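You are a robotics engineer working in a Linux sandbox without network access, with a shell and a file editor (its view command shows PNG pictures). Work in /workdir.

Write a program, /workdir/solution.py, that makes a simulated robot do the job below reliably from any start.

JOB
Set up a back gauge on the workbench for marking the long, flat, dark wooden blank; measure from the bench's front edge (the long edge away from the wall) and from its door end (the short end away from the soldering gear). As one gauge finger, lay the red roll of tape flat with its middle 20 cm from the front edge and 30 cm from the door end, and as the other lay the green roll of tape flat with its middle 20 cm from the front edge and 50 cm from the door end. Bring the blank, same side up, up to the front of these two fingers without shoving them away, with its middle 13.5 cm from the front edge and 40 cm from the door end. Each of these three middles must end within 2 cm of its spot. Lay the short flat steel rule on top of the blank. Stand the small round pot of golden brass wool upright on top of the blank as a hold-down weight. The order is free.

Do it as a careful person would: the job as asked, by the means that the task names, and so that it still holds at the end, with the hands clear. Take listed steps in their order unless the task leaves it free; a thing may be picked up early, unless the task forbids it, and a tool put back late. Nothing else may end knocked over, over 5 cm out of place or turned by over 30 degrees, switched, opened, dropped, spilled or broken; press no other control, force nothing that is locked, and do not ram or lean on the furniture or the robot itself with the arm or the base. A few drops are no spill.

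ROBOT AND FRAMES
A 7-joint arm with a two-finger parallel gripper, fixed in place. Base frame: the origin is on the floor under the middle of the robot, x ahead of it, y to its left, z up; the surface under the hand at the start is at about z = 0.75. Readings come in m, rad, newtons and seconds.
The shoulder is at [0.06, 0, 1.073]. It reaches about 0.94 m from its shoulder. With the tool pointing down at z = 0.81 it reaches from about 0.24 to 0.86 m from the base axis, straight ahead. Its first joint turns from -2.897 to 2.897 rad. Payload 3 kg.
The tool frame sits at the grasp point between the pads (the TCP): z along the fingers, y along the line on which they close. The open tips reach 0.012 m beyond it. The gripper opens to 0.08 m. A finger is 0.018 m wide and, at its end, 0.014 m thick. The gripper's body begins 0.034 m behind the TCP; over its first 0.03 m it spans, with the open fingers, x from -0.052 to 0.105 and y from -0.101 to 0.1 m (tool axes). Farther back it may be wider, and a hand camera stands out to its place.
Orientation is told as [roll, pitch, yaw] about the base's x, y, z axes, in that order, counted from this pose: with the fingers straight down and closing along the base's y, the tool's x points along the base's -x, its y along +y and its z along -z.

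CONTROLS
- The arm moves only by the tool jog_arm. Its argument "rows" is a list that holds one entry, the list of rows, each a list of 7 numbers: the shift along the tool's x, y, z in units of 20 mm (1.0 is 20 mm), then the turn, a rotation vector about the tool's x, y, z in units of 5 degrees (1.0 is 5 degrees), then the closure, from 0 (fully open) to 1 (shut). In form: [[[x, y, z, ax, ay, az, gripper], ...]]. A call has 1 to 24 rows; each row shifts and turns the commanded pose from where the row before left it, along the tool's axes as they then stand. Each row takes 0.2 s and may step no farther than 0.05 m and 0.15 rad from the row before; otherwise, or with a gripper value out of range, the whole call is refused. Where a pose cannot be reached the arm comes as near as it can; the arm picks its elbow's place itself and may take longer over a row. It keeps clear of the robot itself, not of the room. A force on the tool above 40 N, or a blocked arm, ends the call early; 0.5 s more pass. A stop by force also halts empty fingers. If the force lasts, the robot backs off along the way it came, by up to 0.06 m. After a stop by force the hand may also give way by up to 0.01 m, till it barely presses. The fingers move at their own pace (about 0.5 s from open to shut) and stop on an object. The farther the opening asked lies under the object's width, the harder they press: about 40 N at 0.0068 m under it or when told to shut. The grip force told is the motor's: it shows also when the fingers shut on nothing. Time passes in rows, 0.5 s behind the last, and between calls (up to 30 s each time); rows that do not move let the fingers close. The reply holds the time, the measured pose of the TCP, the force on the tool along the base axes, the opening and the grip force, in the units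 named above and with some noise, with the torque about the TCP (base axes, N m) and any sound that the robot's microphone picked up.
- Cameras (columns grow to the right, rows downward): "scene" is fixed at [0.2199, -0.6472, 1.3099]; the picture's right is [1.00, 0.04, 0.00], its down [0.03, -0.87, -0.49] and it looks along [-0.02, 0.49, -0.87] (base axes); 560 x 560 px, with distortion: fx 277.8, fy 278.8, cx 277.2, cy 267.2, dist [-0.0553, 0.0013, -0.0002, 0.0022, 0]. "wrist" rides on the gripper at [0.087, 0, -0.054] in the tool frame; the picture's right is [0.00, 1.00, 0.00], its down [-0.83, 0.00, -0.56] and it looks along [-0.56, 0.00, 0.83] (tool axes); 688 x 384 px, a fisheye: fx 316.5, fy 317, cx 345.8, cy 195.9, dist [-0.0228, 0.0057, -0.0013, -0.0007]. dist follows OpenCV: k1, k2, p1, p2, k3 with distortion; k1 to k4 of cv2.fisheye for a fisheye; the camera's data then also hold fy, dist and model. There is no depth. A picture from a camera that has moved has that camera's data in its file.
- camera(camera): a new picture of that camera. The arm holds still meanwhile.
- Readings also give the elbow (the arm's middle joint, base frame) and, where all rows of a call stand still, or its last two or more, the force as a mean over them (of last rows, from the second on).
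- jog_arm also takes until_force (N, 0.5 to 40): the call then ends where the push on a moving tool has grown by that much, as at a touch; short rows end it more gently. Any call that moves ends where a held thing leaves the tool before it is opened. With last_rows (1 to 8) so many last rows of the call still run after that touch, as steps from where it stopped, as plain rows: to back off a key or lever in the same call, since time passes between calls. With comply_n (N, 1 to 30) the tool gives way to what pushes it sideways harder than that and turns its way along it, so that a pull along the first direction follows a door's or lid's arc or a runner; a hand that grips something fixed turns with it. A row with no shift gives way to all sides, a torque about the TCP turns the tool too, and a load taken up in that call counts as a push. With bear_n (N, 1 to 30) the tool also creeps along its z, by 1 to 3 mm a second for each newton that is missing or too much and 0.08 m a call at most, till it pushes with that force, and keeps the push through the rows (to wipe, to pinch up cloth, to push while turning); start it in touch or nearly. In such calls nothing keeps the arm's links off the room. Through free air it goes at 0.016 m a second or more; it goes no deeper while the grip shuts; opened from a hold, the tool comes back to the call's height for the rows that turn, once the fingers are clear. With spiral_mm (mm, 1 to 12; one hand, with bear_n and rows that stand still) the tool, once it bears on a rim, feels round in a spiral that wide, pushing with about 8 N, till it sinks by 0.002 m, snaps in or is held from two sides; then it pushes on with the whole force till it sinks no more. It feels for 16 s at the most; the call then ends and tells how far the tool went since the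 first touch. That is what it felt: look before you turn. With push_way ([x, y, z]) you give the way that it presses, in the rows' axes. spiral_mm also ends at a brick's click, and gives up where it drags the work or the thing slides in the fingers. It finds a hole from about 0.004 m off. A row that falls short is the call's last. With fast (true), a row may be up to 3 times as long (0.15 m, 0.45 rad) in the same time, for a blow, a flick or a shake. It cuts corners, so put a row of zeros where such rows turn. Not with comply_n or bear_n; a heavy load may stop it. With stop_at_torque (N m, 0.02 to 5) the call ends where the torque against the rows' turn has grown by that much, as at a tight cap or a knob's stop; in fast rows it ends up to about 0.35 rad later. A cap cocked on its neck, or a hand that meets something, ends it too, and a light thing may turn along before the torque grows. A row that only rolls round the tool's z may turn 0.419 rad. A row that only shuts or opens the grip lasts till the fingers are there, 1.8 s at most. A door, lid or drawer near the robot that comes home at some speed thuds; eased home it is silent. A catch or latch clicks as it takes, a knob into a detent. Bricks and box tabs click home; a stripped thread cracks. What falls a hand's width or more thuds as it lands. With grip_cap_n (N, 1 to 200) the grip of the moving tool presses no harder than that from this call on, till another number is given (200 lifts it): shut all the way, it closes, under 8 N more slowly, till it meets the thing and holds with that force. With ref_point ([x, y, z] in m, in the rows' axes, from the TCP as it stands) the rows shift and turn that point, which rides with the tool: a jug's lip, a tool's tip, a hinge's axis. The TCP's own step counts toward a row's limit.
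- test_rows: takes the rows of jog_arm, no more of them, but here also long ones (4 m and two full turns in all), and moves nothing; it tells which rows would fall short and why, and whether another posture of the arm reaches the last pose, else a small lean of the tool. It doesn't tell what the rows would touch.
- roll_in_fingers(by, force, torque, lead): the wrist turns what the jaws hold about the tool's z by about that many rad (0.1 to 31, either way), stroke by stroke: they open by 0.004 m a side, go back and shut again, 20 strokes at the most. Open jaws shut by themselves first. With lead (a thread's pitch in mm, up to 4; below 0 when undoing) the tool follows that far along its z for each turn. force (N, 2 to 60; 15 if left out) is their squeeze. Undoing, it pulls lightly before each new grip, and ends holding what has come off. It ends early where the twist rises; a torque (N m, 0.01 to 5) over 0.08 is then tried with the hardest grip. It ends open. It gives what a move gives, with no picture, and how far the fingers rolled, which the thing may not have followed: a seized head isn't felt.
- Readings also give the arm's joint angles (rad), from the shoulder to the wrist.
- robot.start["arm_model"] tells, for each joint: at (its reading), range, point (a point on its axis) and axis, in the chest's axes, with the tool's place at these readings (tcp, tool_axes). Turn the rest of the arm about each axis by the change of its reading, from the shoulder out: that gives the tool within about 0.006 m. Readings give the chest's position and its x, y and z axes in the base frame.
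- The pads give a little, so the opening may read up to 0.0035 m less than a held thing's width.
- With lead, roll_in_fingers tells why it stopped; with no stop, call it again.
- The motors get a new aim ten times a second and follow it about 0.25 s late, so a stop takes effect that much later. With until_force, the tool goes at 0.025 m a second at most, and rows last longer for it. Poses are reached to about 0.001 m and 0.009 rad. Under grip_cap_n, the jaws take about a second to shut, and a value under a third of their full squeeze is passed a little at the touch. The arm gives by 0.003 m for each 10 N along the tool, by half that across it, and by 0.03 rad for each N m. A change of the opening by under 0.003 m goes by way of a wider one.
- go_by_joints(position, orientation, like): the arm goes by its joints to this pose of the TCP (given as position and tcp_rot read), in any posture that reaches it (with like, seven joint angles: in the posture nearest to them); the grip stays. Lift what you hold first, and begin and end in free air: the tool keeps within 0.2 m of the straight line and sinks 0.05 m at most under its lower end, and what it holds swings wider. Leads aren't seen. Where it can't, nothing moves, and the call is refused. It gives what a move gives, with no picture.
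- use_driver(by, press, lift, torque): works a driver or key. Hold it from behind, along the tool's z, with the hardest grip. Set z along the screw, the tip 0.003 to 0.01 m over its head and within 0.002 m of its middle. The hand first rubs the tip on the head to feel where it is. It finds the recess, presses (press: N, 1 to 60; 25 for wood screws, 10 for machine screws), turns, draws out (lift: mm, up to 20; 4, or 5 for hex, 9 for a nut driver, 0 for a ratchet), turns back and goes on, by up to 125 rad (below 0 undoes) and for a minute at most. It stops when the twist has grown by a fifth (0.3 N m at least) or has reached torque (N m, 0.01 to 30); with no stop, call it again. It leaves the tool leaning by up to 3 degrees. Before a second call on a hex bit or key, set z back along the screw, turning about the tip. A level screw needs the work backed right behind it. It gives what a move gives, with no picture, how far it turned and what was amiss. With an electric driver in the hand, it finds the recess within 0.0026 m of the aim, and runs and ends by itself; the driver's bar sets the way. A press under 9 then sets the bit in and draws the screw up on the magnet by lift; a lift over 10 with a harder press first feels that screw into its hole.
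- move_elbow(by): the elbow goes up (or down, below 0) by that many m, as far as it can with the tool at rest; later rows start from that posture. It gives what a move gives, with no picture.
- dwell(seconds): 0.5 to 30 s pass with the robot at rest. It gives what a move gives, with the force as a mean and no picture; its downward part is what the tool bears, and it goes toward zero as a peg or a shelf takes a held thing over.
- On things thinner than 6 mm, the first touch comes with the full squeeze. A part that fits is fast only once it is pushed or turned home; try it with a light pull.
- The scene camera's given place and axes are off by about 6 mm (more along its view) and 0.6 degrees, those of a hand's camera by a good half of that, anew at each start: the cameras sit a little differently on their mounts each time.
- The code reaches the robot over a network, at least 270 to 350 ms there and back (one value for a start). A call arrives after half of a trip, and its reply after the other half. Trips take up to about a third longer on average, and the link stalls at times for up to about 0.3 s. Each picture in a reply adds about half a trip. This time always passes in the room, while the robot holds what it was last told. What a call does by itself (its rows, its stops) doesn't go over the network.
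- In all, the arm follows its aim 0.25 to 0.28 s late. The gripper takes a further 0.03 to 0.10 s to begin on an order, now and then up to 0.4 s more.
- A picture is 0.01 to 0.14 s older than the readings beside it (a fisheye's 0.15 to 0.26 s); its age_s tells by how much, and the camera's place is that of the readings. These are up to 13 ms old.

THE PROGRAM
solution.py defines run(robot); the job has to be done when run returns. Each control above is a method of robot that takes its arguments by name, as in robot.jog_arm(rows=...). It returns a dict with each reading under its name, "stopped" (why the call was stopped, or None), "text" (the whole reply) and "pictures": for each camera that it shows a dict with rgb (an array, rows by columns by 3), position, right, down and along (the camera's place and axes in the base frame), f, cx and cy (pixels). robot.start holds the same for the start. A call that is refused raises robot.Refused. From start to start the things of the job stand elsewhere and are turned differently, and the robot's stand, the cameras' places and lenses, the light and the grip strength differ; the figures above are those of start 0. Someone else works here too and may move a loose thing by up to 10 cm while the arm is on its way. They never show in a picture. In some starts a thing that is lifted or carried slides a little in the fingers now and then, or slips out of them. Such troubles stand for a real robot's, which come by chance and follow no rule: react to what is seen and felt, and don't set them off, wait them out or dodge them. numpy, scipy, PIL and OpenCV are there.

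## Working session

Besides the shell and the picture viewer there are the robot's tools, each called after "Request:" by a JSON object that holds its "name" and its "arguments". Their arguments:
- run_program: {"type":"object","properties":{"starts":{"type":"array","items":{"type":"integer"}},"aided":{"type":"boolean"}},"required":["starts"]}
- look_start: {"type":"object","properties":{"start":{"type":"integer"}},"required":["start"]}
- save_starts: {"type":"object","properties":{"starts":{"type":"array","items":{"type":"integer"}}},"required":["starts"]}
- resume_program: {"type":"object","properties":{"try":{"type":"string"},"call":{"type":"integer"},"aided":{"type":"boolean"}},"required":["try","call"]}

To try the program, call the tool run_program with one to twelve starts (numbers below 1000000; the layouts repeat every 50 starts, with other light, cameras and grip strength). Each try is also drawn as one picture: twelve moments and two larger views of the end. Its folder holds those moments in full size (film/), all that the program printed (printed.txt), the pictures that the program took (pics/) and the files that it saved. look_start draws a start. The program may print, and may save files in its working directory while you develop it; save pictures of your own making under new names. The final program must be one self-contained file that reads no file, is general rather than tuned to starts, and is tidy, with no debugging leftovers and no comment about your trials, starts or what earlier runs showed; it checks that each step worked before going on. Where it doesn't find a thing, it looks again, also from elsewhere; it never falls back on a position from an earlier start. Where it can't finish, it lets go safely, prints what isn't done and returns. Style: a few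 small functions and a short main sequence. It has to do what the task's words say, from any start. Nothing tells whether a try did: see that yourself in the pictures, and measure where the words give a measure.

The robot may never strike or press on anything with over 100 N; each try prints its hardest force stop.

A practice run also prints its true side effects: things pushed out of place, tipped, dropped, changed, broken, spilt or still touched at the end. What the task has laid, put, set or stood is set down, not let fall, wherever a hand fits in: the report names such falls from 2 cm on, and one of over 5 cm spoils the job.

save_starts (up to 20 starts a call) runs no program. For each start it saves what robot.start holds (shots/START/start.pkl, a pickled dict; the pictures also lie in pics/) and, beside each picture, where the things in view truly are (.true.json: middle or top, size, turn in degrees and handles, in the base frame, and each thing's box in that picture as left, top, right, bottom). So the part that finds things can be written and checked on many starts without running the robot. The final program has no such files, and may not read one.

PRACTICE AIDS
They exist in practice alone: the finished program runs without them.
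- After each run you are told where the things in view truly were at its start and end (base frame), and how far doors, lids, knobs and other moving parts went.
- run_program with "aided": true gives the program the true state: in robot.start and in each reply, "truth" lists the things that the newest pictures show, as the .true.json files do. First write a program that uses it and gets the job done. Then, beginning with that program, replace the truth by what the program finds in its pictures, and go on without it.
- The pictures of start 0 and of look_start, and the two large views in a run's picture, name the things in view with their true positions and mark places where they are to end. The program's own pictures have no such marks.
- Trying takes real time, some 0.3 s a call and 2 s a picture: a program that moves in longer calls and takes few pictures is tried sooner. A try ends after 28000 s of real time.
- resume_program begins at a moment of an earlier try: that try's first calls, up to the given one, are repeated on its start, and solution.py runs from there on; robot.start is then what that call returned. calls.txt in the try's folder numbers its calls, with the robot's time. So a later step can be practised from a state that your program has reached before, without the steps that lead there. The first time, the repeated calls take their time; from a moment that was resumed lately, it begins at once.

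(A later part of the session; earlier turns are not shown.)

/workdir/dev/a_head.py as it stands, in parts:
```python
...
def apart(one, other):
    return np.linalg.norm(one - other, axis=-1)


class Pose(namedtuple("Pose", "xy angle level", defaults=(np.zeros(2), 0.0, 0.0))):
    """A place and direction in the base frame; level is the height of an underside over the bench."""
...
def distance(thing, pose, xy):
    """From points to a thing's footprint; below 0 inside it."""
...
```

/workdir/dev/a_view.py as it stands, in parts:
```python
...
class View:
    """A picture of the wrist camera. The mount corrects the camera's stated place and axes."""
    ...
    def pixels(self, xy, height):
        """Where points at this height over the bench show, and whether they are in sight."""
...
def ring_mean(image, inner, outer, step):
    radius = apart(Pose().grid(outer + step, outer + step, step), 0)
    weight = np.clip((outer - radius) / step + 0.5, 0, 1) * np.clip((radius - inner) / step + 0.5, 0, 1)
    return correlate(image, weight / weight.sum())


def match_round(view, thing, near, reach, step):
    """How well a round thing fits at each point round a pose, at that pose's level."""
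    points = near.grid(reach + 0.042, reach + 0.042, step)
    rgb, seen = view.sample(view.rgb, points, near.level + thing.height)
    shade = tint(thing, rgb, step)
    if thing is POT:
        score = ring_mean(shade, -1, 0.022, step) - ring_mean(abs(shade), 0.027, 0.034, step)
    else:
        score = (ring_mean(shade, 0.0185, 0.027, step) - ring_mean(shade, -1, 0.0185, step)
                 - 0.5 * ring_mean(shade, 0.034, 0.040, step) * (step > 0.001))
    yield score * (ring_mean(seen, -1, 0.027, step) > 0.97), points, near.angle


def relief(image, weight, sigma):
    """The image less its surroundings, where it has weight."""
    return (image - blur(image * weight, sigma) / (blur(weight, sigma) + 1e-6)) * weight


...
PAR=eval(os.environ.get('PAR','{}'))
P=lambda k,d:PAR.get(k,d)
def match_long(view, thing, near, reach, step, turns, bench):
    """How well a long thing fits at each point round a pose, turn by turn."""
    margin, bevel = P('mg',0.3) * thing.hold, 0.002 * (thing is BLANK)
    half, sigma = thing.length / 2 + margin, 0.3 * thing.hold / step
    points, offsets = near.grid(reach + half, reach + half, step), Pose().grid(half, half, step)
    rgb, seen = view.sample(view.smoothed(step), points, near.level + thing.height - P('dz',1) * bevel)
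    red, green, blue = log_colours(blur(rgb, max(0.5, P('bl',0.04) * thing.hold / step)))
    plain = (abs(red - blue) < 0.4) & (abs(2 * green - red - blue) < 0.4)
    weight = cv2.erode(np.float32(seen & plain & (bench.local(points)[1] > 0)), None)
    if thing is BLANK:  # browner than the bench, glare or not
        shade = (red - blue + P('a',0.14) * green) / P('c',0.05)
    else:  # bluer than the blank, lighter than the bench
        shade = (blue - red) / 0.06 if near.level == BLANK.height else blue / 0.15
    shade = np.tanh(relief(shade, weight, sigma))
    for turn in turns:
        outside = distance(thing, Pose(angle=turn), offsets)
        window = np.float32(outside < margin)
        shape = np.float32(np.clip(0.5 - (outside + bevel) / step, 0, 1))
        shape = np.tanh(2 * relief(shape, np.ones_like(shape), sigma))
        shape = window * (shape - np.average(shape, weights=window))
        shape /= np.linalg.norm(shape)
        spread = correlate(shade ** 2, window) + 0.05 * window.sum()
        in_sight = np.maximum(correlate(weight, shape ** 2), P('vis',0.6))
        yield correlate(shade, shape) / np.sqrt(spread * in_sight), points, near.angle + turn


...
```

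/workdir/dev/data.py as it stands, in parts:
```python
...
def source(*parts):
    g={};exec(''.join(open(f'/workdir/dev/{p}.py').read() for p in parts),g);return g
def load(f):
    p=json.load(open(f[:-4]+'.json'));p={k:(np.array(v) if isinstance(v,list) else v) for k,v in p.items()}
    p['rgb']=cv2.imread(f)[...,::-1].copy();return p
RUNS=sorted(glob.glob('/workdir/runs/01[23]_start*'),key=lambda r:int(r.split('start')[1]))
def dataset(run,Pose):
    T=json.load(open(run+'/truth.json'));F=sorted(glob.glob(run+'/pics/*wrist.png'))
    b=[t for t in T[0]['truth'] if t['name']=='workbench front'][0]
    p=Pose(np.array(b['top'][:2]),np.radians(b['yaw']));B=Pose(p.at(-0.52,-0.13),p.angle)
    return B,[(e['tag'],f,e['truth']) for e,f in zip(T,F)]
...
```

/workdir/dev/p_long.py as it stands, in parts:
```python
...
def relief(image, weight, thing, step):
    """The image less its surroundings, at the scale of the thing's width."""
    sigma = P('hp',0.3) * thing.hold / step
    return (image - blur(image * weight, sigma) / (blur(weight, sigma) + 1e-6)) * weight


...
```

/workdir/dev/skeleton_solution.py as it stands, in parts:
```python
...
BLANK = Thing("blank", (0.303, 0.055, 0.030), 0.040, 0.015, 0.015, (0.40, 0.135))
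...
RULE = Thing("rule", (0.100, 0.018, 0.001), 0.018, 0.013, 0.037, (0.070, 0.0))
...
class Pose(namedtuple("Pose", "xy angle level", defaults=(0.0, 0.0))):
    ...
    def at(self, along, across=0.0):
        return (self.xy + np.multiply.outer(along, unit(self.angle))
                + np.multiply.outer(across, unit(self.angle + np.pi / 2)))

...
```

```bash
cd /workdir/dev && python3 - <<'EOF'
s=open('a_view.py').read()
s=s.replace('''    else:
        score = (ring_mean(shade, 0.0185, 0.027, step) - ring_mean(shade, -1, 0.0185, step)
                 - 0.5 * ring_mean(shade, 0.034, 0.040, step) * (step > 0.001))
''','''    elif step > 0.001:
        score = (ring_mean(shade, 0.020, 0.030, step) - ring_mean(shade, -1, 0.017, step)
                 - 0.5 * ring_mean(shade, 0.034, 0.040, step))
    else:  # the rim of the core is the tape's sharpest mark
        score = ring_mean(shade, 0.0185, 0.023, step) - ring_mean(shade, 0.015, 0.0185, step)
''')
s=s.replace("shade = (blue - red) / 0.06 if near.level == BLANK.height else blue / 0.15","shade = (blue + P('k',1)*(blue - red)) / P('l',0.15)")
s=s.replace("+ 0.05 * window.sum()","+ P('eps',0.05) * window.sum()").replace("np.tanh(2 * relief(shape","np.tanh(P('ts',2) * relief(shape").replace("0.3 * thing.hold / step\n","P('hp',0.3) * thing.hold / step\n")
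open('a_view.py','w').write(s)
EOF
cat > t8.py <<'EOF'
from data import *
from multiprocessing import Pool
cv2.setNumThreads(1)
G=source('a_head','a_view');globals().update(G)
M=pickle.load(open('mounts.pkl','rb'));C=[]
th,name=dict(b=(BLANK,'dark timber offcut'),r=(RULE,'steel rule'))[sys.argv[1]]
FALSE=dict(b=[('013_start22','008',.61,.38,-93),('013_start21','008',.61,.38,-93),('013_start6','021',.54,.015,0),('013_start3','021',.46,.22,-54)],
 r=[('013_start1','228',.39,.17,0),('013_start24','023',.85,.29,-6),('013_start3','023',.58,.1,0),('013_start22','021',.74,.35,87),('013_start1','191',.81,.35,-88),('013_start24','229',.56,.04,-4),('013_start1','226',.51,.15,0)])[sys.argv[1]]
for r in RUNS:
    B,D=dataset(r,Pose)
    for n,k,u,v_,a in FALSE:
        if r.endswith(n): C.append((View(load(f'{r}/pics/{k}_wrist.png'),M[r]),Pose(B.at(u,v_),B.angle+np.radians(a)),B,'false'))
    for tag,f,T in D:
        c=[t for t in T if t['name']==name];pot=[t for t in T if t['name'].startswith('brass')]
        if not c or tag not in(('wide','hover blank','check blank','final','end') if th is BLANK else('hover rule','check rule','final','cal')): continue
        v=View(load(f),M[r]);tp=Pose(np.array(c[0]['centre'][:2]),np.radians(c[0]['yaw']),0.025*(c[0]['foot_top_z'][0]>.77))
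        if th is RULE:
            if pot and distance(RULE,tp,np.array(pot[0]['centre'][:2]))<0.04: continue
            tag=tag+' up' if tp.level else 'bench'
        if v.pixels(tp.at(np.linspace(-.55,.55,10)*th.length),.025)[2].all(): C.append((v,tp,B,tag if th is RULE or tag=='final' else 'clear'))
def ev(k):
    PAR.clear();PAR.update(k);R={}
    for v,tp,B,tag in C:
        turns=[0] if tag!='false' else np.radians([-5,0,5,175,180,185])
        R.setdefault(tag,[]).append(max((s*(apart(p,tp.xy)<0.03)).max() for s,p,a in match_long(v,th,tp,0.03,0.004 if th is BLANK else 0.002,turns,B)))
    return f'{k} '+' '.join(f'{t} {np.percentile(x,[0,10,50] if t!="false" else [50,100]).round(2)}' for t,x in sorted(R.items()))
with Pool(2) as P_: print('\n'.join(P_.map(ev,eval(sys.argv[2]))))
EOF
python3 t8.py r "[{}]+[{k:x} for k,vs in dict(k=[0,2,4],l=[.08,.25],mg=[.2,.4,.55],hp=[.5,1],ts=[1,5],eps=[.01,.1],vis=[1]).items() for x in vs]"
python3 t8.py b "[{}]+[{k:x} for k,vs in dict(a=[.08,.2,.3],c=[.025,.1],mg=[.2,.4],hp=[.2,.5,1],bl=[.02,.07],ts=[1,5],eps=[.01,.1],vis=[1]).items() for x in vs]"
```

```text
{} bench [0.74 0.76 0.85] check rule up [0.67 0.77 0.82] false [0.56 0.6 ] final up [0.49 0.5  0.53]
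{'k': 0} bench [0.74 0.76 0.85] check rule up [0.61 0.73 0.79] false [0.56 0.61] final up [0.48 0.49 0.53]
{'k': 2} bench [0.74 0.76 0.85] check rule up [0.72 0.79 0.83] false [0.56 0.61] final up [0.48 0.49 0.51]
{'k': 4} bench [0.73 0.75 0.85] check rule up [0.75 0.8  0.85] false [0.55 0.61] final up [0.46 0.46 0.51]
{'l': 0.08} bench [0.73 0.75 0.85] check rule up [0.65 0.77 0.82] false [0.59 0.62] final up [0.49 0.5  0.53]
{'l': 0.25} bench [0.73 0.74 0.83] check rule up [0.66 0.75 0.79] false [0.53 0.59] final up [0.45 0.47 0.5 ]
{'mg': 0.2} bench [0.68 0.71 0.82] check rule up [0.63 0.73 0.77] false [0.53 0.59] final up [0.46 0.47 0.49]
{'mg': 0.4} bench [0.75 0.76 0.84] check rule up [0.67 0.76 0.8 ] false [0.55 0.59] final up [0.46 0.47 0.51]
{'mg': 0.55} bench [0.74 0.75 0.82] check rule up [0.64 0.72 0.76] false [0.52 0.57] final up [0.42 0.45 0.47]
{'hp': 0.5} bench [0.79 0.8  0.89] check rule up [0.71 0.79 0.84] false [0.63 0.79] final up [0.49 0.5  0.52]
{'hp': 1} bench [0.64 0.73 0.86] check rule up [0.63 0.69 0.73] false [0.54 0.82] final up [0.44 0.45 0.47]
{'ts': 1} bench [0.73 0.75 0.84] check rule up [0.66 0.76 0.8 ] false [0.55 0.59] final up [0.48 0.49 0.52]
{'ts': 5} bench [0.78 0.79 0.88] check rule up [0.69 0.79 0.84] false [0.61 0.69] final up [0.51 0.52 0.55]
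{'eps': 0.01} bench [0.77 0.79 0.88] check rule up [0.7  0.8  0.84] false [0.61 0.63] final up [0.52 0.53 0.56]
{'eps': 0.1} bench [0.72 0.74 0.82] check rule up [0.65 0.74 0.79] false [0.52 0.58] final up [0.46 0.46 0.5 ]
{'vis': 1} bench [0.74 0.76 0.85] check rule up [0.67 0.77 0.82] false [0.54 0.6 ] final up [0.49 0.5  0.53]
{} clear [0.39 0.62 0.66] false [0.53 0.57] final [0.5  0.5  0.54]
{'a': 0.08} clear [0.37 0.53 0.63] false [0.5  0.55] final [0.44 0.45 0.5 ]
{'a': 0.2} clear [0.4  0.59 0.67] false [0.54 0.59] final [0.5  0.51 0.54]
{'a': 0.3} clear [0.25 0.54 0.67] false [0.55 0.6 ] final [0.5  0.51 0.53]
{'c': 0.025} clear [0.43 0.65 0.69] false [0.53 0.64] final [0.5  0.51 0.55]
{'c': 0.1} clear [0.32 0.53 0.58] false [0.48 0.51] final [0.45 0.45 0.49]
{'mg': 0.2} clear [0.37 0.59 0.64] false [0.51 0.56] final [0.48 0.48 0.52]
{'mg': 0.4} clear [0.39 0.61 0.65] false [0.51 0.57] final [0.49 0.5  0.53]
{'hp': 0.2} clear [0.28 0.48 0.55] false [0.46 0.49] final [0.46 0.46 0.49]
{'hp': 0.5} clear [0.58 0.72 0.76] false [0.59 0.6 ] final [0.55 0.55 0.59]
{'hp': 1} clear [0.64 0.73 0.77] false [0.57 0.6 ] final [0.61 0.62 0.65]
{'bl': 0.02} clear [0.39 0.62 0.66] false [0.53 0.57] final [0.5  0.5  0.54]
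{'bl': 0.07} clear [0.41 0.61 0.65] false [0.53 0.55] final [0.47 0.49 0.52]
{'ts': 1} clear [0.38 0.6  0.64] false [0.52 0.56] final [0.49 0.5  0.53]
{'ts': 5} clear [0.43 0.65 0.69] false [0.56 0.59] final [0.5  0.51 0.54]
{'eps': 0.01} clear [0.44 0.66 0.71] false [0.56 0.65] final [0.53 0.54 0.57]
{'eps': 0.1} clear [0.35 0.57 0.61] false [0.5 0.5] final [0.46 0.47 0.5 ]
{'vis': 1} clear [0.35 0.6  0.65] false [0.41 0.44] final [0.46 0.46 0.49]
```

```bash
cd /workdir/dev && python3 t8.py b "[dict(vis=1,hp=h,c=c,mg=m,a=a) for h in(.6,1) for c in(.04,.08) for m in(.35,.5) for a in(.14,.2)]"; python3 t8.py r "[dict(vis=1,hp=h,k=k,l=l,mg=.35) for h in(.3,.4) for k in(3,6) for l in(.2,.35)]"
```

```text
{'vis': 1, 'hp': 0.6, 'c': 0.04, 'mg': 0.35, 'a': 0.14} clear [0.59 0.73 0.77] false [0.45 0.49] final [0.53 0.53 0.57]
{'vis': 1, 'hp': 0.6, 'c': 0.04, 'mg': 0.35, 'a': 0.2} clear [0.44 0.69 0.76] false [0.44 0.5 ] final [0.53 0.53 0.55]
{'vis': 1, 'hp': 0.6, 'c': 0.04, 'mg': 0.5, 'a': 0.14} clear [0.6  0.72 0.77] false [0.43 0.5 ] final [0.52 0.52 0.56]
{'vis': 1, 'hp': 0.6, 'c': 0.04, 'mg': 0.5, 'a': 0.2} clear [0.42 0.68 0.75] false [0.43 0.51] final [0.51 0.52 0.54]
{'vis': 1, 'hp': 0.6, 'c': 0.08, 'mg': 0.35, 'a': 0.14} clear [0.52 0.69 0.73] false [0.44 0.45] final [0.5  0.51 0.55]
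{'vis': 1, 'hp': 0.6, 'c': 0.08, 'mg': 0.35, 'a': 0.2} clear [0.43 0.64 0.73] false [0.45 0.46] final [0.52 0.53 0.55]
{'vis': 1, 'hp': 0.6, 'c': 0.08, 'mg': 0.5, 'a': 0.14} clear [0.53 0.66 0.73] false [0.44 0.44] final [0.5  0.5  0.54]
{'vis': 1, 'hp': 0.6, 'c': 0.08, 'mg': 0.5, 'a': 0.2} clear [0.41 0.63 0.73] false [0.44 0.46] final [0.51 0.52 0.54]
{'vis': 1, 'hp': 1, 'c': 0.04, 'mg': 0.35, 'a': 0.14} clear [0.64 0.73 0.78] false [0.43 0.49] final [0.57 0.57 0.61]
{'vis': 1, 'hp': 1, 'c': 0.04, 'mg': 0.35, 'a': 0.2} clear [0.5  0.7  0.77] false [0.43 0.51] final [0.55 0.56 0.58]
{'vis': 1, 'hp': 1, 'c': 0.04, 'mg': 0.5, 'a': 0.14} clear [0.63 0.75 0.79] false [0.42 0.5 ] final [0.57 0.57 0.61]
{'vis': 1, 'hp': 1, 'c': 0.04, 'mg': 0.5, 'a': 0.2} clear [0.47 0.71 0.77] false [0.42 0.51] final [0.55 0.55 0.57]
{'vis': 1, 'hp': 1, 'c': 0.08, 'mg': 0.35, 'a': 0.14} clear [0.6  0.71 0.75] false [0.43 0.45] final [0.54 0.54 0.58]
{'vis': 1, 'hp': 1, 'c': 0.08, 'mg': 0.35, 'a': 0.2} clear [0.47 0.67 0.75] false [0.43 0.46] final [0.54 0.55 0.57]
{'vis': 1, 'hp': 1, 'c': 0.08, 'mg': 0.5, 'a': 0.14} clear [0.59 0.69 0.76] false [0.42 0.46] final [0.54 0.54 0.58]
{'vis': 1, 'hp': 1, 'c': 0.08, 'mg': 0.5, 'a': 0.2} clear [0.45 0.66 0.75] false [0.43 0.47] final [0.54 0.54 0.56]
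{'vis': 1, 'hp': 0.3, 'k': 3, 'l': 0.2, 'mg': 0.35} bench [0.73 0.76 0.85] check rule up [0.74 0.79 0.83] false [0.52 0.58] final up [0.46 0.46 0.48]
{'vis': 1, 'hp': 0.3, 'k': 3, 'l': 0.35, 'mg': 0.35} bench [0.7  0.71 0.82] check rule up [0.7  0.75 0.8 ] false [0.5  0.55] final up [0.42 0.42 0.44]
{'vis': 1, 'hp': 0.3, 'k': 6, 'l': 0.2, 'mg': 0.35} bench [0.72 0.74 0.85] check rule up [0.74 0.77 0.85] false [0.55 0.59] final up [0.58 0.59 0.66]
{'vis': 1, 'hp': 0.3, 'k': 6, 'l': 0.35, 'mg': 0.35} bench [0.68 0.71 0.82] check rule up [0.71 0.74 0.83] false [0.51 0.57] final up [0.56 0.56 0.62]
{'vis': 1, 'hp': 0.4, 'k': 3, 'l': 0.2, 'mg': 0.35} bench [0.77 0.79 0.88] check rule up [0.77 0.82 0.86] false [0.59 0.7 ] final up [0.46 0.46 0.48]
{'vis': 1, 'hp': 0.4, 'k': 3, 'l': 0.35, 'mg': 0.35} bench [0.75 0.76 0.85] check rule up [0.75 0.79 0.83] false [0.57 0.66] final up [0.44 0.44 0.46]
{'vis': 1, 'hp': 0.4, 'k': 6, 'l': 0.2, 'mg': 0.35} bench [0.75 0.77 0.88] check rule up [0.79 0.82 0.88] false [0.61 0.7 ] final up [0.56 0.57 0.65]
{'vis': 1, 'hp': 0.4, 'k': 6, 'l': 0.35, 'mg': 0.35} bench [0.73 0.76 0.85] check rule up [0.77 0.79 0.86] false [0.58 0.67] final up [0.55 0.56 0.63]
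```

```bash
cd /workdir/dev; ls; cat a_head.py; cat a_view.py
```

```text
R.pkl
a_head.py
a_view.py
arm.py
data.py
geo.py
head.py
m.png
m2.png
mont.py
mounts.pkl
mt.py
p_arm.py
p_edge.py
p_find.py
p_job0.py
p_long.py
p_view.py
scene_0.png
scene_12.png
scene_18.png
scene_24.png
scene_6.png
skeleton_solution.py
t1.py
t2.py
t3.py
t4.py
t5.py
t6.py
t7.py
t8.py
t9.py
truth.py
"""Sets up a back gauge on the workbench: two rolls of tape, the blank, and a pot and a rule on top.

All is found with the wrist camera. The bench's frame starts at the corner of front edge and door
end (the left end for someone facing the wall) and runs along the front edge, then toward the wall.
"""
from collections import Counter, namedtuple

import cv2
import numpy as np
from scipy.optimize import least_squares
from scipy.spatial.transform import Rotation

BENCH_Z = 0.75
SHOULDER = np.array([0.06, 0.0])
NEAR, FAR = 0.33, 0.77  # the easy reach from the shoulder with the fingers straight down
TOOL_DOWN = Rotation.from_euler("y", np.pi)
OPEN = 0.08
TIP = 0.012  # the finger tips reach this far beyond the TCP
TRAVEL = 0.12  # the empty hand travels at least this high over the bench
LIFT = 0.012  # a thing is carried this high over what it has to pass

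# hold: the width between the pads; opening: the jaws on the way down; grip: the TCP over the thing's
# underside; sure: the least match that counts as seen; spot: from the door end and from the front
# edge, or for a load, from the blank's middle.
Thing = namedtuple("Thing", "name length width height hold opening grip sure spot")
RED = Thing("red tape", 0.062, 0.062, 0.019, 0.062, OPEN, 0.016, 0.55, (0.30, 0.20))
GREEN = Thing("green tape", 0.062, 0.062, 0.019, 0.062, OPEN, 0.016, 0.55, (0.50, 0.20))
BLANK = Thing("blank", 0.303, 0.055, 0.025, 0.040, 0.066, 0.015, 0.45, (0.40, 0.135))
POT = Thing("pot", 0.056, 0.056, 0.026, 0.056, OPEN, 0.020, 0.62, (-0.035, 0.0))
RULE = Thing("rule", 0.100, 0.018, 0.001, 0.018, 0.036, 0.013, 0.70, (0.070, 0.0))
THINGS = (RED, GREEN, BLANK, POT, RULE)
LOADS = (POT, RULE)
# The long things as bars (middle, length, width): the blank has a wider head at one end.
BARS = {BLANK: [(0.029, 0.245, 0.040), (-0.124, 0.055, 0.055)], RULE: [(0.0, 0.100, 0.018)]}


class Trouble(Exception):
    """The job cannot go on."""


# ---------------------------------------------------------------- geometry

def unit(angle):
    return np.array([np.cos(angle), np.sin(angle)])


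def wrap(angle, period=2 * np.pi):
    return (angle + period / 2) % period - period / 2


def apart(one, other):
    return np.linalg.norm(one - other, axis=-1)


class Pose(namedtuple("Pose", "xy angle level", defaults=(np.zeros(2), 0.0, 0.0))):
    """A place and direction in the base frame; level is the height of an underside over the bench."""

    def at(self, along, across=0.0):
        return (self.xy + np.multiply.outer(along, unit(self.angle))
                + np.multiply.outer(across, unit(self.angle + np.pi / 2)))

    def local(self, xy):
        return (xy - self.xy) @ unit(self.angle), (xy - self.xy) @ unit(self.angle + np.pi / 2)

    def grid(self, along, across, step):
        """Rows and columns of points round the place, as far as along and across to each side."""
        return self.at(*np.meshgrid(*(step * np.arange(-round(half / step), round(half / step) + 1)
                                      for half in (along, across))))


def distance(thing, pose, xy):
    """From points to a thing's footprint; below 0 inside it."""
    along, across = pose.local(xy)
    if thing not in BARS:
        return np.hypot(along, across) - thing.width / 2
    return np.min([np.maximum(abs(along - middle) - length / 2, abs(across) - width / 2)
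                   for middle, length, width in BARS[thing]], axis=0)


def room(thing, pose, other, place):
    """The gap between two things' footprints; the first may be given at many places at once."""
    centred = Pose(angle=pose.angle)
    spine = centred.at(np.linspace(-0.5, 0.5, 9) * (thing.length - thing.width))
    return np.min(distance(other, place, pose.xy[..., None, :] + spine) + distance(thing, centred, spine), axis=-1)


# ---------------------------------------------------------------- pictures

def blur(image, sigma):
    return cv2.GaussianBlur(image, (0, 0), sigma)


def correlate(image, kernel):
    return cv2.filter2D(np.float32(image), -1, np.float32(kernel))


def peak(score, points):
    """The best score, and the middle of the points that come close to it."""
    best = np.unravel_index(score.argmax(), score.shape)
    weight = np.maximum(score - 0.97 * score[best], 0) * (apart(points, points[best]) < 0.005)
    weight[best] += 1e-9
    return float(score[best]), np.tensordot(weight, points, score.ndim) / weight.sum()


class View:
    """A picture of the wrist camera. The mount corrects the camera's stated place and axes."""

    def __init__(self, picture, mount):
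        self.picture, self.mount = picture, mount
        rgb = np.float32(picture["rgb"])
        middle = rgb[:260:4, 100:-100:4].reshape(-1, 3) + 1
        self.rgb = rgb * np.median(middle[:, 1:2] / middle, axis=0)  # the bench is grey
        place, along = np.array(picture["position"]), np.array(picture["along"])
        self.xy, self.range = place[:2], (BENCH_Z - place[2]) / along[2]
        self.middle = self.xy + self.range * along[:2]

    def pixels(self, xy, height):
        """Where points at this height over the bench show, and whether they are in sight."""
        lens = self.picture
        axes = np.array([lens["right"], lens["down"], lens["along"]])
        place = lens["position"] + self.mount[:3] @ axes
        axes = Rotation.from_rotvec(self.mount[3:]).as_matrix() @ axes
        x, y, z = np.moveaxis((xy - place[:2]) @ axes[:, :2].T + (BENCH_Z + height - place[2]) * axes[:, 2], -1, 0)
        radius = np.hypot(x, y) + 1e-9
        slant = np.arctan2(radius, z)
        scale = slant * np.polyval([*lens["dist"][3::-1], 1], slant ** 2) / radius
        across, row = lens["f"] * x * scale, lens["cy"] + lens["fy"] * y * scale
        free = (row < 260) | ((abs(across) < 80) & (row < 345))  # the open fingers hide the rest
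        return lens["cx"] + across, row, free & (row > 1) & (slant < 1.03)

    def smoothed(self, step):
        return blur(self.rgb, max(0.3, 0.3 * step * self.picture["f"] / self.range))

    def sample(self, rgb, xy, height):
        """The colours at a grid of points, and which of them are in sight."""
        column, row, seen = self.pixels(xy, height)
        return cv2.remap(rgb, np.float32(column), np.float32(row), cv2.INTER_LINEAR, None, cv2.BORDER_REPLICATE), seen


def log_colours(rgb):
    return np.moveaxis(np.log(rgb + 6), -1, 0)


def tint(thing, rgb, step):
    """Up to 1: how much each point looks like the top of this round thing."""
    red, green, blue = log_colours(rgb)
    if thing is not POT:
        lead = red - np.maximum(green, blue) - 0.15 if thing is RED else green - np.maximum(red, blue)
        return np.clip((lead - 0.1) / 0.25, 0, 1)
    grain = np.sqrt(abs(cv2.cornerMinEigenVal(blur(green, 0.0007 / step), int(0.005 / step) * 2 + 1)))
    red, green, blue = log_colours(blur(rgb, 0.002 / step))
    gold = np.minimum(green - blue, 0.25 + 2 * (red - green)) - np.maximum(red - green - 0.2, 0)
    speckled = np.clip(gold / 0.2, 0, 1) * np.clip(grain / (20 * step), 0, 1)
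    return speckled - tint(RED, rgb, step) - tint(GREEN, rgb, step)


def ring_mean(image, inner, outer, step):
    radius = apart(Pose().grid(outer + step, outer + step, step), 0)
    weight = np.clip((outer - radius) / step + 0.5, 0, 1) * np.clip((radius - inner) / step + 0.5, 0, 1)
    return correlate(image, weight / weight.sum())


def match_round(view, thing, near, reach, step):
    """How well a round thing fits at each point round a pose, at that pose's level."""
    points = near.grid(reach + 0.042, reach + 0.042, step)
    rgb, seen = view.sample(view.rgb, points, near.level + thing.height)
    shade = tint(thing, rgb, step)
    if thing is POT:
        score = ring_mean(shade, -1, 0.022, step) - ring_mean(abs(shade), 0.027, 0.034, step)
    elif step > 0.001:
        score = (ring_mean(shade, 0.020, 0.030, step) - ring_mean(shade, -1, 0.017, step)
                 - 0.5 * ring_mean(shade, 0.034, 0.040, step))
    else:  # the rim of the core is the tape's sharpest mark
        score = ring_mean(shade, 0.0185, 0.023, step) - ring_mean(shade, 0.015, 0.0185, step)
    yield score * (ring_mean(seen, -1, 0.027, step) > 0.97), points, near.angle


def relief(image, weight, sigma):
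    """The image less its surroundings, where it has weight."""
    return (image - blur(image * weight, sigma) / (blur(weight, sigma) + 1e-6)) * weight


import os
PAR=eval(os.environ.get('PAR','{}'))
P=lambda k,d:PAR.get(k,d)
def match_long(view, thing, near, reach, step, turns, bench):
    """How well a long thing fits at each point round a pose, turn by turn."""
    margin, bevel = P('mg',0.3) * thing.hold, 0.002 * (thing is BLANK)
    half, sigma = thing.length / 2 + margin, P('hp',0.3) * thing.hold / step
    points, offsets = near.grid(reach + half, reach + half, step), Pose().grid(half, half, step)
    rgb, seen = view.sample(view.smoothed(step), points, near.level + thing.height - P('dz',1) * bevel)
    red, green, blue = log_colours(blur(rgb, max(0.5, P('bl',0.04) * thing.hold / step)))
    plain = (abs(red - blue) < 0.4) & (abs(2 * green - red - blue) < 0.4)
    weight = cv2.erode(np.float32(seen & plain & (bench.local(points)[1] > 0)), None)
    if thing is BLANK:  # browner than the bench, glare or not
        shade = (red - blue + P('a',0.14) * green) / P('c',0.05)
    else:  # bluer than the blank, lighter than the bench
        shade = (blue + P('k',1)*(blue - red)) / P('l',0.15)
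    shade = np.tanh(relief(shade, weight, sigma))
    for turn in turns:
        outside = distance(thing, Pose(angle=turn), offsets)
        window = np.float32(outside < margin)
        shape = np.float32(np.clip(0.5 - (outside + bevel) / step, 0, 1))
        shape = np.tanh(P('ts',2) * relief(shape, np.ones_like(shape), sigma))
        shape = window * (shape - np.average(shape, weights=window))
        shape /= np.linalg.norm(shape)
        spread = correlate(shade ** 2, window) + P('eps',0.05) * window.sum()
        in_sight = np.maximum(correlate(weight, shape ** 2), P('vis',0.6))
        yield correlate(shade, shape) / np.sqrt(spread * in_sight), points, near.angle + turn


def match(view, thing, near, reach, bench, allowed):
    """The best fit of a thing within reach of a pose: its score and its own pose."""
    def best(near, reach, step, turns):
        fits = (match_long(view, thing, near, reach, step, np.radians(turns), bench) if thing in BARS
                else match_round(view, thing, near, reach, step))
        found, free = [], None
        for score, points, angle in fits:
            free = (apart(points, near.xy) < reach) & allowed(points) if free is None else free
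            found.append((score.max(where=free, initial=0), score, points, angle))
            found = [max(found, key=lambda fit: fit[0])]
        _, score, points, angle = found[0]
        score, xy = peak(score * free, points)
        return score, Pose(xy, angle, near.level)

    step = 0.004 if thing is BLANK else 0.002
    score, pose = best(near, reach, step, np.arange(0, 360, 3) if thing is BLANK else np.arange(0, 180, 5))
    if score > 0.4:
        pose = best(pose, 0.008, step / 3, np.arange(-3, 3.1, 0.5))[1]
    return score, pose
```

```bash
cd /workdir/dev; cat p_arm.py; cat p_edge.py; cat p_job0.py
```

```text
"""Set up a back gauge on the workbench: two rolls of tape, the blank, a rule and a pot on top."""
from collections import namedtuple

import cv2
import numpy as np
from scipy.optimize import least_squares, minimize
from scipy.spatial.transform import Rotation

BENCH_Z = 0.75
SHOULDER = np.array([0.06, 0.0])
TOOL_DOWN = Rotation.from_euler("y", np.pi)
OPEN = 0.08
TIP = 0.012  # the finger tips reach this far beyond the TCP

# size: length, width and height; hold: the width between the pads; grip_height: the TCP over the
# thing's underside; lift: how high it is carried; spot: from the door end and from the front edge,
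# or for a load, along the blank from its middle.
Thing = namedtuple("Thing", "name size hold grip_height lift spot")
RED = Thing("red tape", (0.062, 0.062, 0.019), 0.062, 0.016, 0.033, (0.30, 0.20))
GREEN = Thing("green tape", (0.062, 0.062, 0.019), 0.062, 0.016, 0.033, (0.50, 0.20))
BLANK = Thing("blank", (0.303, 0.055, 0.030), 0.040, 0.015, 0.015, (0.40, 0.135))
POT = Thing("pot", (0.056, 0.056, 0.026), 0.056, 0.020, 0.037, (-0.035, 0.0))
RULE = Thing("rule", (0.100, 0.018, 0.001), 0.018, 0.013, 0.037, (0.070, 0.0))
THINGS = (RED, GREEN, BLANK, POT, RULE)
LOADS = (POT, RULE)
BAR_TOP = 0.025  # the blank is a flat bar with a wider, slightly higher head at one end


class Trouble(Exception):
    """The job cannot go on."""


def unit(angle):
    return np.array([np.cos(angle), np.sin(angle)])


def wrap(angle, period=2 * np.pi):
    return (angle + period / 2) % period - period / 2


class Pose(namedtuple("Pose", "xy angle level", defaults=(0.0, 0.0))):
    """A place and direction in the base frame; level is the height of an underside over the bench."""

    def at(self, along, across=0.0):
        return (self.xy + np.multiply.outer(along, unit(self.angle))
                + np.multiply.outer(across, unit(self.angle + np.pi / 2)))

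    def local(self, xy):
        return (xy - self.xy) @ np.array([unit(self.angle), unit(self.angle + np.pi / 2)]).T


# ---------------------------------------------------------------- the arm

def bearing(xy):
    return np.arctan2(xy[1] - SHOULDER[1], xy[0] - SHOULDER[0])


def wrist_turn(heading, xy):
    """The turn of the wrist for this heading, counted from pointing away from the shoulder."""
    return wrap(heading - bearing(xy) - np.pi / 4) + np.pi / 4


def can_turn(heading, xy):
    return np.radians(-114) < wrist_turn(heading, xy) < np.radians(200)


class Arm:
    """Moves the hand by place, height over the bench, heading (the way that its camera looks)
    and lean (the finger tips ahead of the wrist)."""

    def __init__(self, robot):
        self.robot, self.state, self.closure = robot, robot.start, 0.0
        self.aim, self.turn = self.measured()

    def measured(self):
        return np.array(self.state["position"], float), Rotation.from_euler("xyz", self.state["tcp_rot"])

    xy = property(lambda self: self.measured()[0][:2])
    height = property(lambda self: self.state["position"][2] - BENCH_Z)
    heading = property(lambda self: self.state["tcp_rot"][2])
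    gap = property(lambda self: self.state["finger_gap"])

    def move(self, xy=None, height=None, heading=None, lean=None, step=0.045, **options):
        """Goes in a straight line; what is left out stays. Tells whether it got to the end."""
        yaw, pitch, _ = self.turn.as_euler("ZYX")
        xy = self.aim[:2] if xy is None else xy
        heading = yaw if heading is None else heading
        start = np.array([*self.aim, bearing(self.aim) + wrist_turn(yaw, self.aim), pitch])
        end = np.array([*xy, self.aim[2] if height is None else BENCH_Z + height,
                        bearing(xy) + wrist_turn(heading, xy), pitch if lean is None else -lean])
        shift, turn = np.linalg.norm((end - start)[:3]), np.linalg.norm((end - start)[3:])
        count = int(np.ceil(max(shift / step, turn / min(0.13, 8 * step), 1)))
        poses = np.linspace(start, end, count + 1)[1:]
        return all(self.jog(poses[first:first + 24], options) for first in range(0, count, 24))

    def jog(self, poses, options):
        rows = []
        for pose in poses:
            turn, to_tool = Rotation.from_euler("ZY", pose[3:]), (self.turn * TOOL_DOWN).inv()
            rows.append([*to_tool.apply(pose[:3] - self.aim) / 0.02,
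                         *(to_tool * turn * TOOL_DOWN).as_rotvec() / np.radians(5), self.closure])
            self.aim, self.turn = pose[:3], turn
        self.state = self.robot.jog_arm(rows=[np.array(rows).tolist()], **options)
        self.follow(1.0 if self.state["stopped"] else 0.25)
        return not self.state["stopped"]

    def follow(self, share):
        """Rows count from the commanded pose, which a stop sets back to where the tool is."""
        point, turn = self.measured()
        self.aim = self.aim + share * (point - self.aim)
        self.turn = Rotation.from_rotvec(share * (turn * self.turn.inv()).as_rotvec()) * self.turn

    def feel_down(self, height, force=3.0, step=0.002):
        """Sinks slowly toward this height, and tells whether it met something."""
        return not self.move(height=height, step=step, until_force=force)

    def jaws(self, gap, force=200):
        self.closure = 1 - gap / OPEN
        for _ in range(3):
            self.state = self.robot.jog_arm(rows=[[[0] * 6 + [self.closure]]], grip_cap_n=force)
            if not self.state["stopped"]:
                break
            self.follow(1.0)

    def holds(self, thing):
        return abs(self.gap - thing.hold + 0.001) < 0.004 and self.state["finger_force"] > 3


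def match_edge(views, line, turns, along, across, step):
    """The bench edge near a line that has the bench on its left, and its contrast from 0 to 1."""
    best = (-1.0, line)
    for turn in turns:
        trial = Pose(line.xy, line.angle + turn)
        points, votes, count = grid(trial, along, across, step), 0.0, 0.0
        for view in views:
            rgb, seen = view.sample(points, 0.0)
            _, green, blue = np.moveaxis(np.log(cv2.GaussianBlur(rgb, (0, 0), 2, sigmaY=0.7) + 4), -1, 0)
            floor = green - blue + LUMA * green  # the floor is lighter and more olive than the bench
            votes += (np.tanh((floor[:-2] - floor[2:]) / SAT) * seen[1:-1]).sum(axis=1)
            count += seen[1:-1].sum(axis=1)
        contrast = votes / np.maximum(count, len(views) * along / step)
        if contrast.max() > best[0]:
            weight = np.maximum(contrast - 0.8 * contrast.max(), 0) * (
                np.abs(np.arange(len(contrast)) - contrast.argmax()) < 4) + 1e-9
            best = (contrast.max(), Pose(weight @ points[1:-1].mean(axis=1) / weight.sum(), trial.angle))
    return best
LUMA=0.15;SAT=0.1


# ---------------------------------------------------------------- the job (aided skeleton)
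import json
NAMES={RED:'insulating tape',GREEN:'insulating tape',BLANK:'dark timber offcut',POT:'brass wool tip cleaner',RULE:'steel rule'}
class Job:
    def __init__(self, robot):
        self.robot, self.arm, self.seen, self.log = robot, Arm(robot), {}, []
        T=robot.start['truth'];b=[t for t in T if t['name']=='workbench front'][0]
        p=Pose(np.array(b['top'][:2]),np.radians(b['yaw']));self.bench=Pose(p.at(-0.52,-0.13),p.angle)
        tapes=sorted([t for t in T if t['name']=='insulating tape'],key=lambda t:-self.bench.local(np.array(t['centre'][:2]))[0])
        self.seen={RED:Pose(np.array(tapes[0]['centre'][:2])),GREEN:Pose(np.array(tapes[1]['centre'][:2]))}
        self.note(T,'start')
    def note(self,T,tag):
        self.log.append(dict(tag=tag,truth=T,t=self.arm.state['time']));json.dump(self.log,open('truth.json','w'))
        tapes=[t for t in T if t['name']=='insulating tape']
        for th in THINGS:
            c=[t for t in T if t['name']==NAMES[th]]
            if th in(RED,GREEN):
                other=self.seen[GREEN if th is RED else RED].xy
                c=[t for t in c if np.linalg.norm(t['centre'][:2]-other)>0.02]
            if not c: continue
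            t=min(c,key=lambda t:np.linalg.norm(t['centre'][:2]-self.seen[th].xy) if th in self.seen else 0)
            p=Pose(np.array(t['centre'][:2]),np.radians(t['yaw']),t['foot_top_z'][0]-BENCH_Z)
            if th in self.seen and np.linalg.norm(p.xy-self.seen[th].xy)>0.008:
                print('  MOVED',th.name,self.bench.local(self.seen[th].xy).round(3),'->',self.bench.local(p.xy).round(3),round(p.level,3),'tilt',t['tilt'],'at',tag,self.arm.state['time'])
            self.seen[th]=p
    def look(self,tag):
        r=self.robot.camera(camera='wrist');self.note(r['truth'],tag)
    def view(self,u,v,h,hd,tag,lean=0.):
        self.arm.move(self.bench.at(u,v),h,self.bench.angle+np.radians(hd),lean);self.look(tag)
    def survey(self):
        a=self.arm;xy=a.xy
        for d in(-90,90):
            a.move(xy,0.26,bearing(xy)+np.radians(d));self.look('first')
        foot=self.bench.local(np.zeros(2))[0]
        self.view(foot+0.1,0.12,0.25,180,'end')
        if foot>0.4: self.view(foot-0.2,0.12,0.25,180,'end')
        self.view(0.2,0.12,0.2,180,'corner')
        self.view(0.5,0.2,0.2,180,'cal');self.view(0.5,0.2,0.1,135,'cal');self.view(0.5,0.2,0.26,90,'cal');self.view(0.55,0.2,0.18,0,'cal')
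        self.view(0.8,0.13,0.25,90,'wide')
    def goal(self,th):
        if th in LOADS:
            b=self.seen[BLANK];return Pose(b.at(*th.spot),b.angle,BAR_TOP)
        return Pose(self.bench.at(*th.spot),self.bench.angle)
    def grasp(self,th,p):
        lean=0.12 if th in LOADS else float(np.clip((np.linalg.norm(p.xy-SHOULDER)-0.765)/0.2,0,0.27))
        if th is BLANK: return p.at(-0.015),p.angle+np.pi,0.
        h=self.bench.angle+(wrap(p.angle-self.bench.angle,np.pi) if th is RULE else 0)
        if th in(RED,GREEN): h=bearing(p.xy) if lean else h+np.pi
        if th in(RED,GREEN,POT):
            def cost(d):
                f=Pose(p.xy,h+d).at(0,np.array([-.052,.052]))
                room=min(np.linalg.norm(f-q.xy,axis=1).min() for t,q in self.seen.items() if t is not th and t in(RED,GREEN,POT))
                return abs(d)+100*max(0,0.055-room)
            h+=min(np.radians(np.arange(-90,91,15)),key=cost)
        if not can_turn(h,p.xy): h+=np.pi
        return p.xy,h,lean
    def transfer(self,th):
        a=self.arm
        if th is BLANK:
            a.move(self.seen[th].xy,0.17,self.seen[th].angle+np.pi/2,0.);self.look('hover blank')
        for h in(0.12,0.06,0.06):
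            p=self.seen[th];xy,hd,lean=self.grasp(th,p)
            if h<0.1 and np.linalg.norm(a.xy-xy)<0.004 and a.height<0.08+p.level: break
            if th is RULE and abs(wrap(p.angle-self.bench.angle,np.pi))>0.6 and self.bench.local(p.xy)[1]>0.22: hd=self.bench.angle
            a.move(xy,h+p.level,hd,lean);self.look('hover '+th.name)
        p=self.seen[th];xy,hd,lean=self.grasp(th,p);g=self.goal(th)
        if th is RULE and abs(wrap(p.angle-self.bench.angle,np.pi))>0.6 and self.bench.local(p.xy)[1]>0.22:
            a.jaws(0.02);a.move(p.xy,0.02,self.bench.angle,0.);a.feel_down(0.008,step=0.001);a.move(height=a.height-0.002)
            a.move(self.bench.at(0.43,0.32),step=0.004);a.move(height=0.08,step=0.02);a.jaws(OPEN);self.seen[th]=Pose(a.xy,p.angle);self.look('dragged')
            p=self.seen[th];xy,hd,lean=self.grasp(th,p);a.move(xy,0.06,hd,lean);self.look('hover rule');p=self.seen[th];xy,hd,lean=self.grasp(th,p)
        if th is RULE:
            a.jaws(0.036);a.move(xy,p.level+0.045,hd,lean);a.feel_down(p.level+0.008);z=a.height
            a.move(height=a.height-0.001);a.jaws(0.014,7);a.jaws(0.013,25)
        else:
            if th is BLANK: a.jaws(0.07)
            a.move(xy,p.level+0.05,hd,lean);hit=a.feel_down(p.level+th.grip_height,4,0.004)
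            if hit: print('  BLOCKED',th.name,a.height);a.move(height=0.12);return
            a.jaws(0)
        z=a.height-p.level
        0 and print(th.name,'grip',self.bench.local(a.xy).round(3),round(z,4),a.gap,a.state['finger_force'],'lean',round(lean,2))
        def lost(tag):
            if a.holds(th): return False
            print('  LOST',th.name,tag,a.state['time'],self.bench.local(a.xy).round(3),round(a.height,3),a.gap);a.move(height=a.height+0.01);a.jaws(OPEN);a.move(height=0.12);self.seen[th]=Pose(a.xy,p.angle);self.look('lost');return True
        if lost('close'): return
        off=a.xy-p.xy if th is BLANK else 0
        if th in LOADS:
            d=g.xy-a.xy;a.move(a.xy+0.05*d/np.linalg.norm(d),a.height+0.001,step=0.008)
        a.move(height=z+th.lift,step=0.012)
        if lost('lift'): return
        hd=self.bench.angle+np.pi/2 if th in(RED,GREEN) else g.angle+np.pi+wrap(a.heading-p.angle,np.pi)*(th is not POT)
        tgt=g.at(-0.015) if th is BLANK else g.xy
        a.move(tgt-(0.025*unit(g.angle+np.pi/2) if th is BLANK else 0),heading=hd,step=0.03)
        if lost('carry'): return
        if th is BLANK:
            a.move(tgt,z+0.005,step=0.005,until_force=6)
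        else: a.move(tgt,z+g.level+0.01,step=0.005,until_force=4)
        if lost('near'): return
        self.seen[th]=Pose(g.xy,g.angle);self.look('held '+th.name)
        hit=a.feel_down(z+g.level-0.005,3 if th is not BLANK else 5);(not hit or abs(a.height-z-g.level)>0.002) and print('  down',th.name,hit,round(a.height-z-g.level,4))
        if lost('down'): return
        if th is RULE: a.move(height=a.height+0.001)
        a.jaws(min(OPEN,th.hold+0.02));a.move(height=g.level+0.07,step=0.02);a.closure=0.
        self.seen[th]=Pose(g.xy,g.angle)
        if th is BLANK: a.move(g.xy,0.17,g.angle+np.pi/2,0.)
        else: a.move(height=0.12+g.level,lean=0.)
        self.look('check '+th.name)
def run(robot):
    j=Job(robot);j.survey()
    for th in THINGS:
        for k in range(4):
            j.transfer(th);e=np.linalg.norm(j.seen[th].xy-j.goal(th).xy)
            e>0.003 and print('  result',th.name,j.goal(th).local(j.seen[th].xy).round(4),round(j.seen[th].level,3))
            if e<0.01: break
    j.view(0.4,0.16,0.2,90,'final');j.view(0.42,0.135,0.18,180,'final')
```

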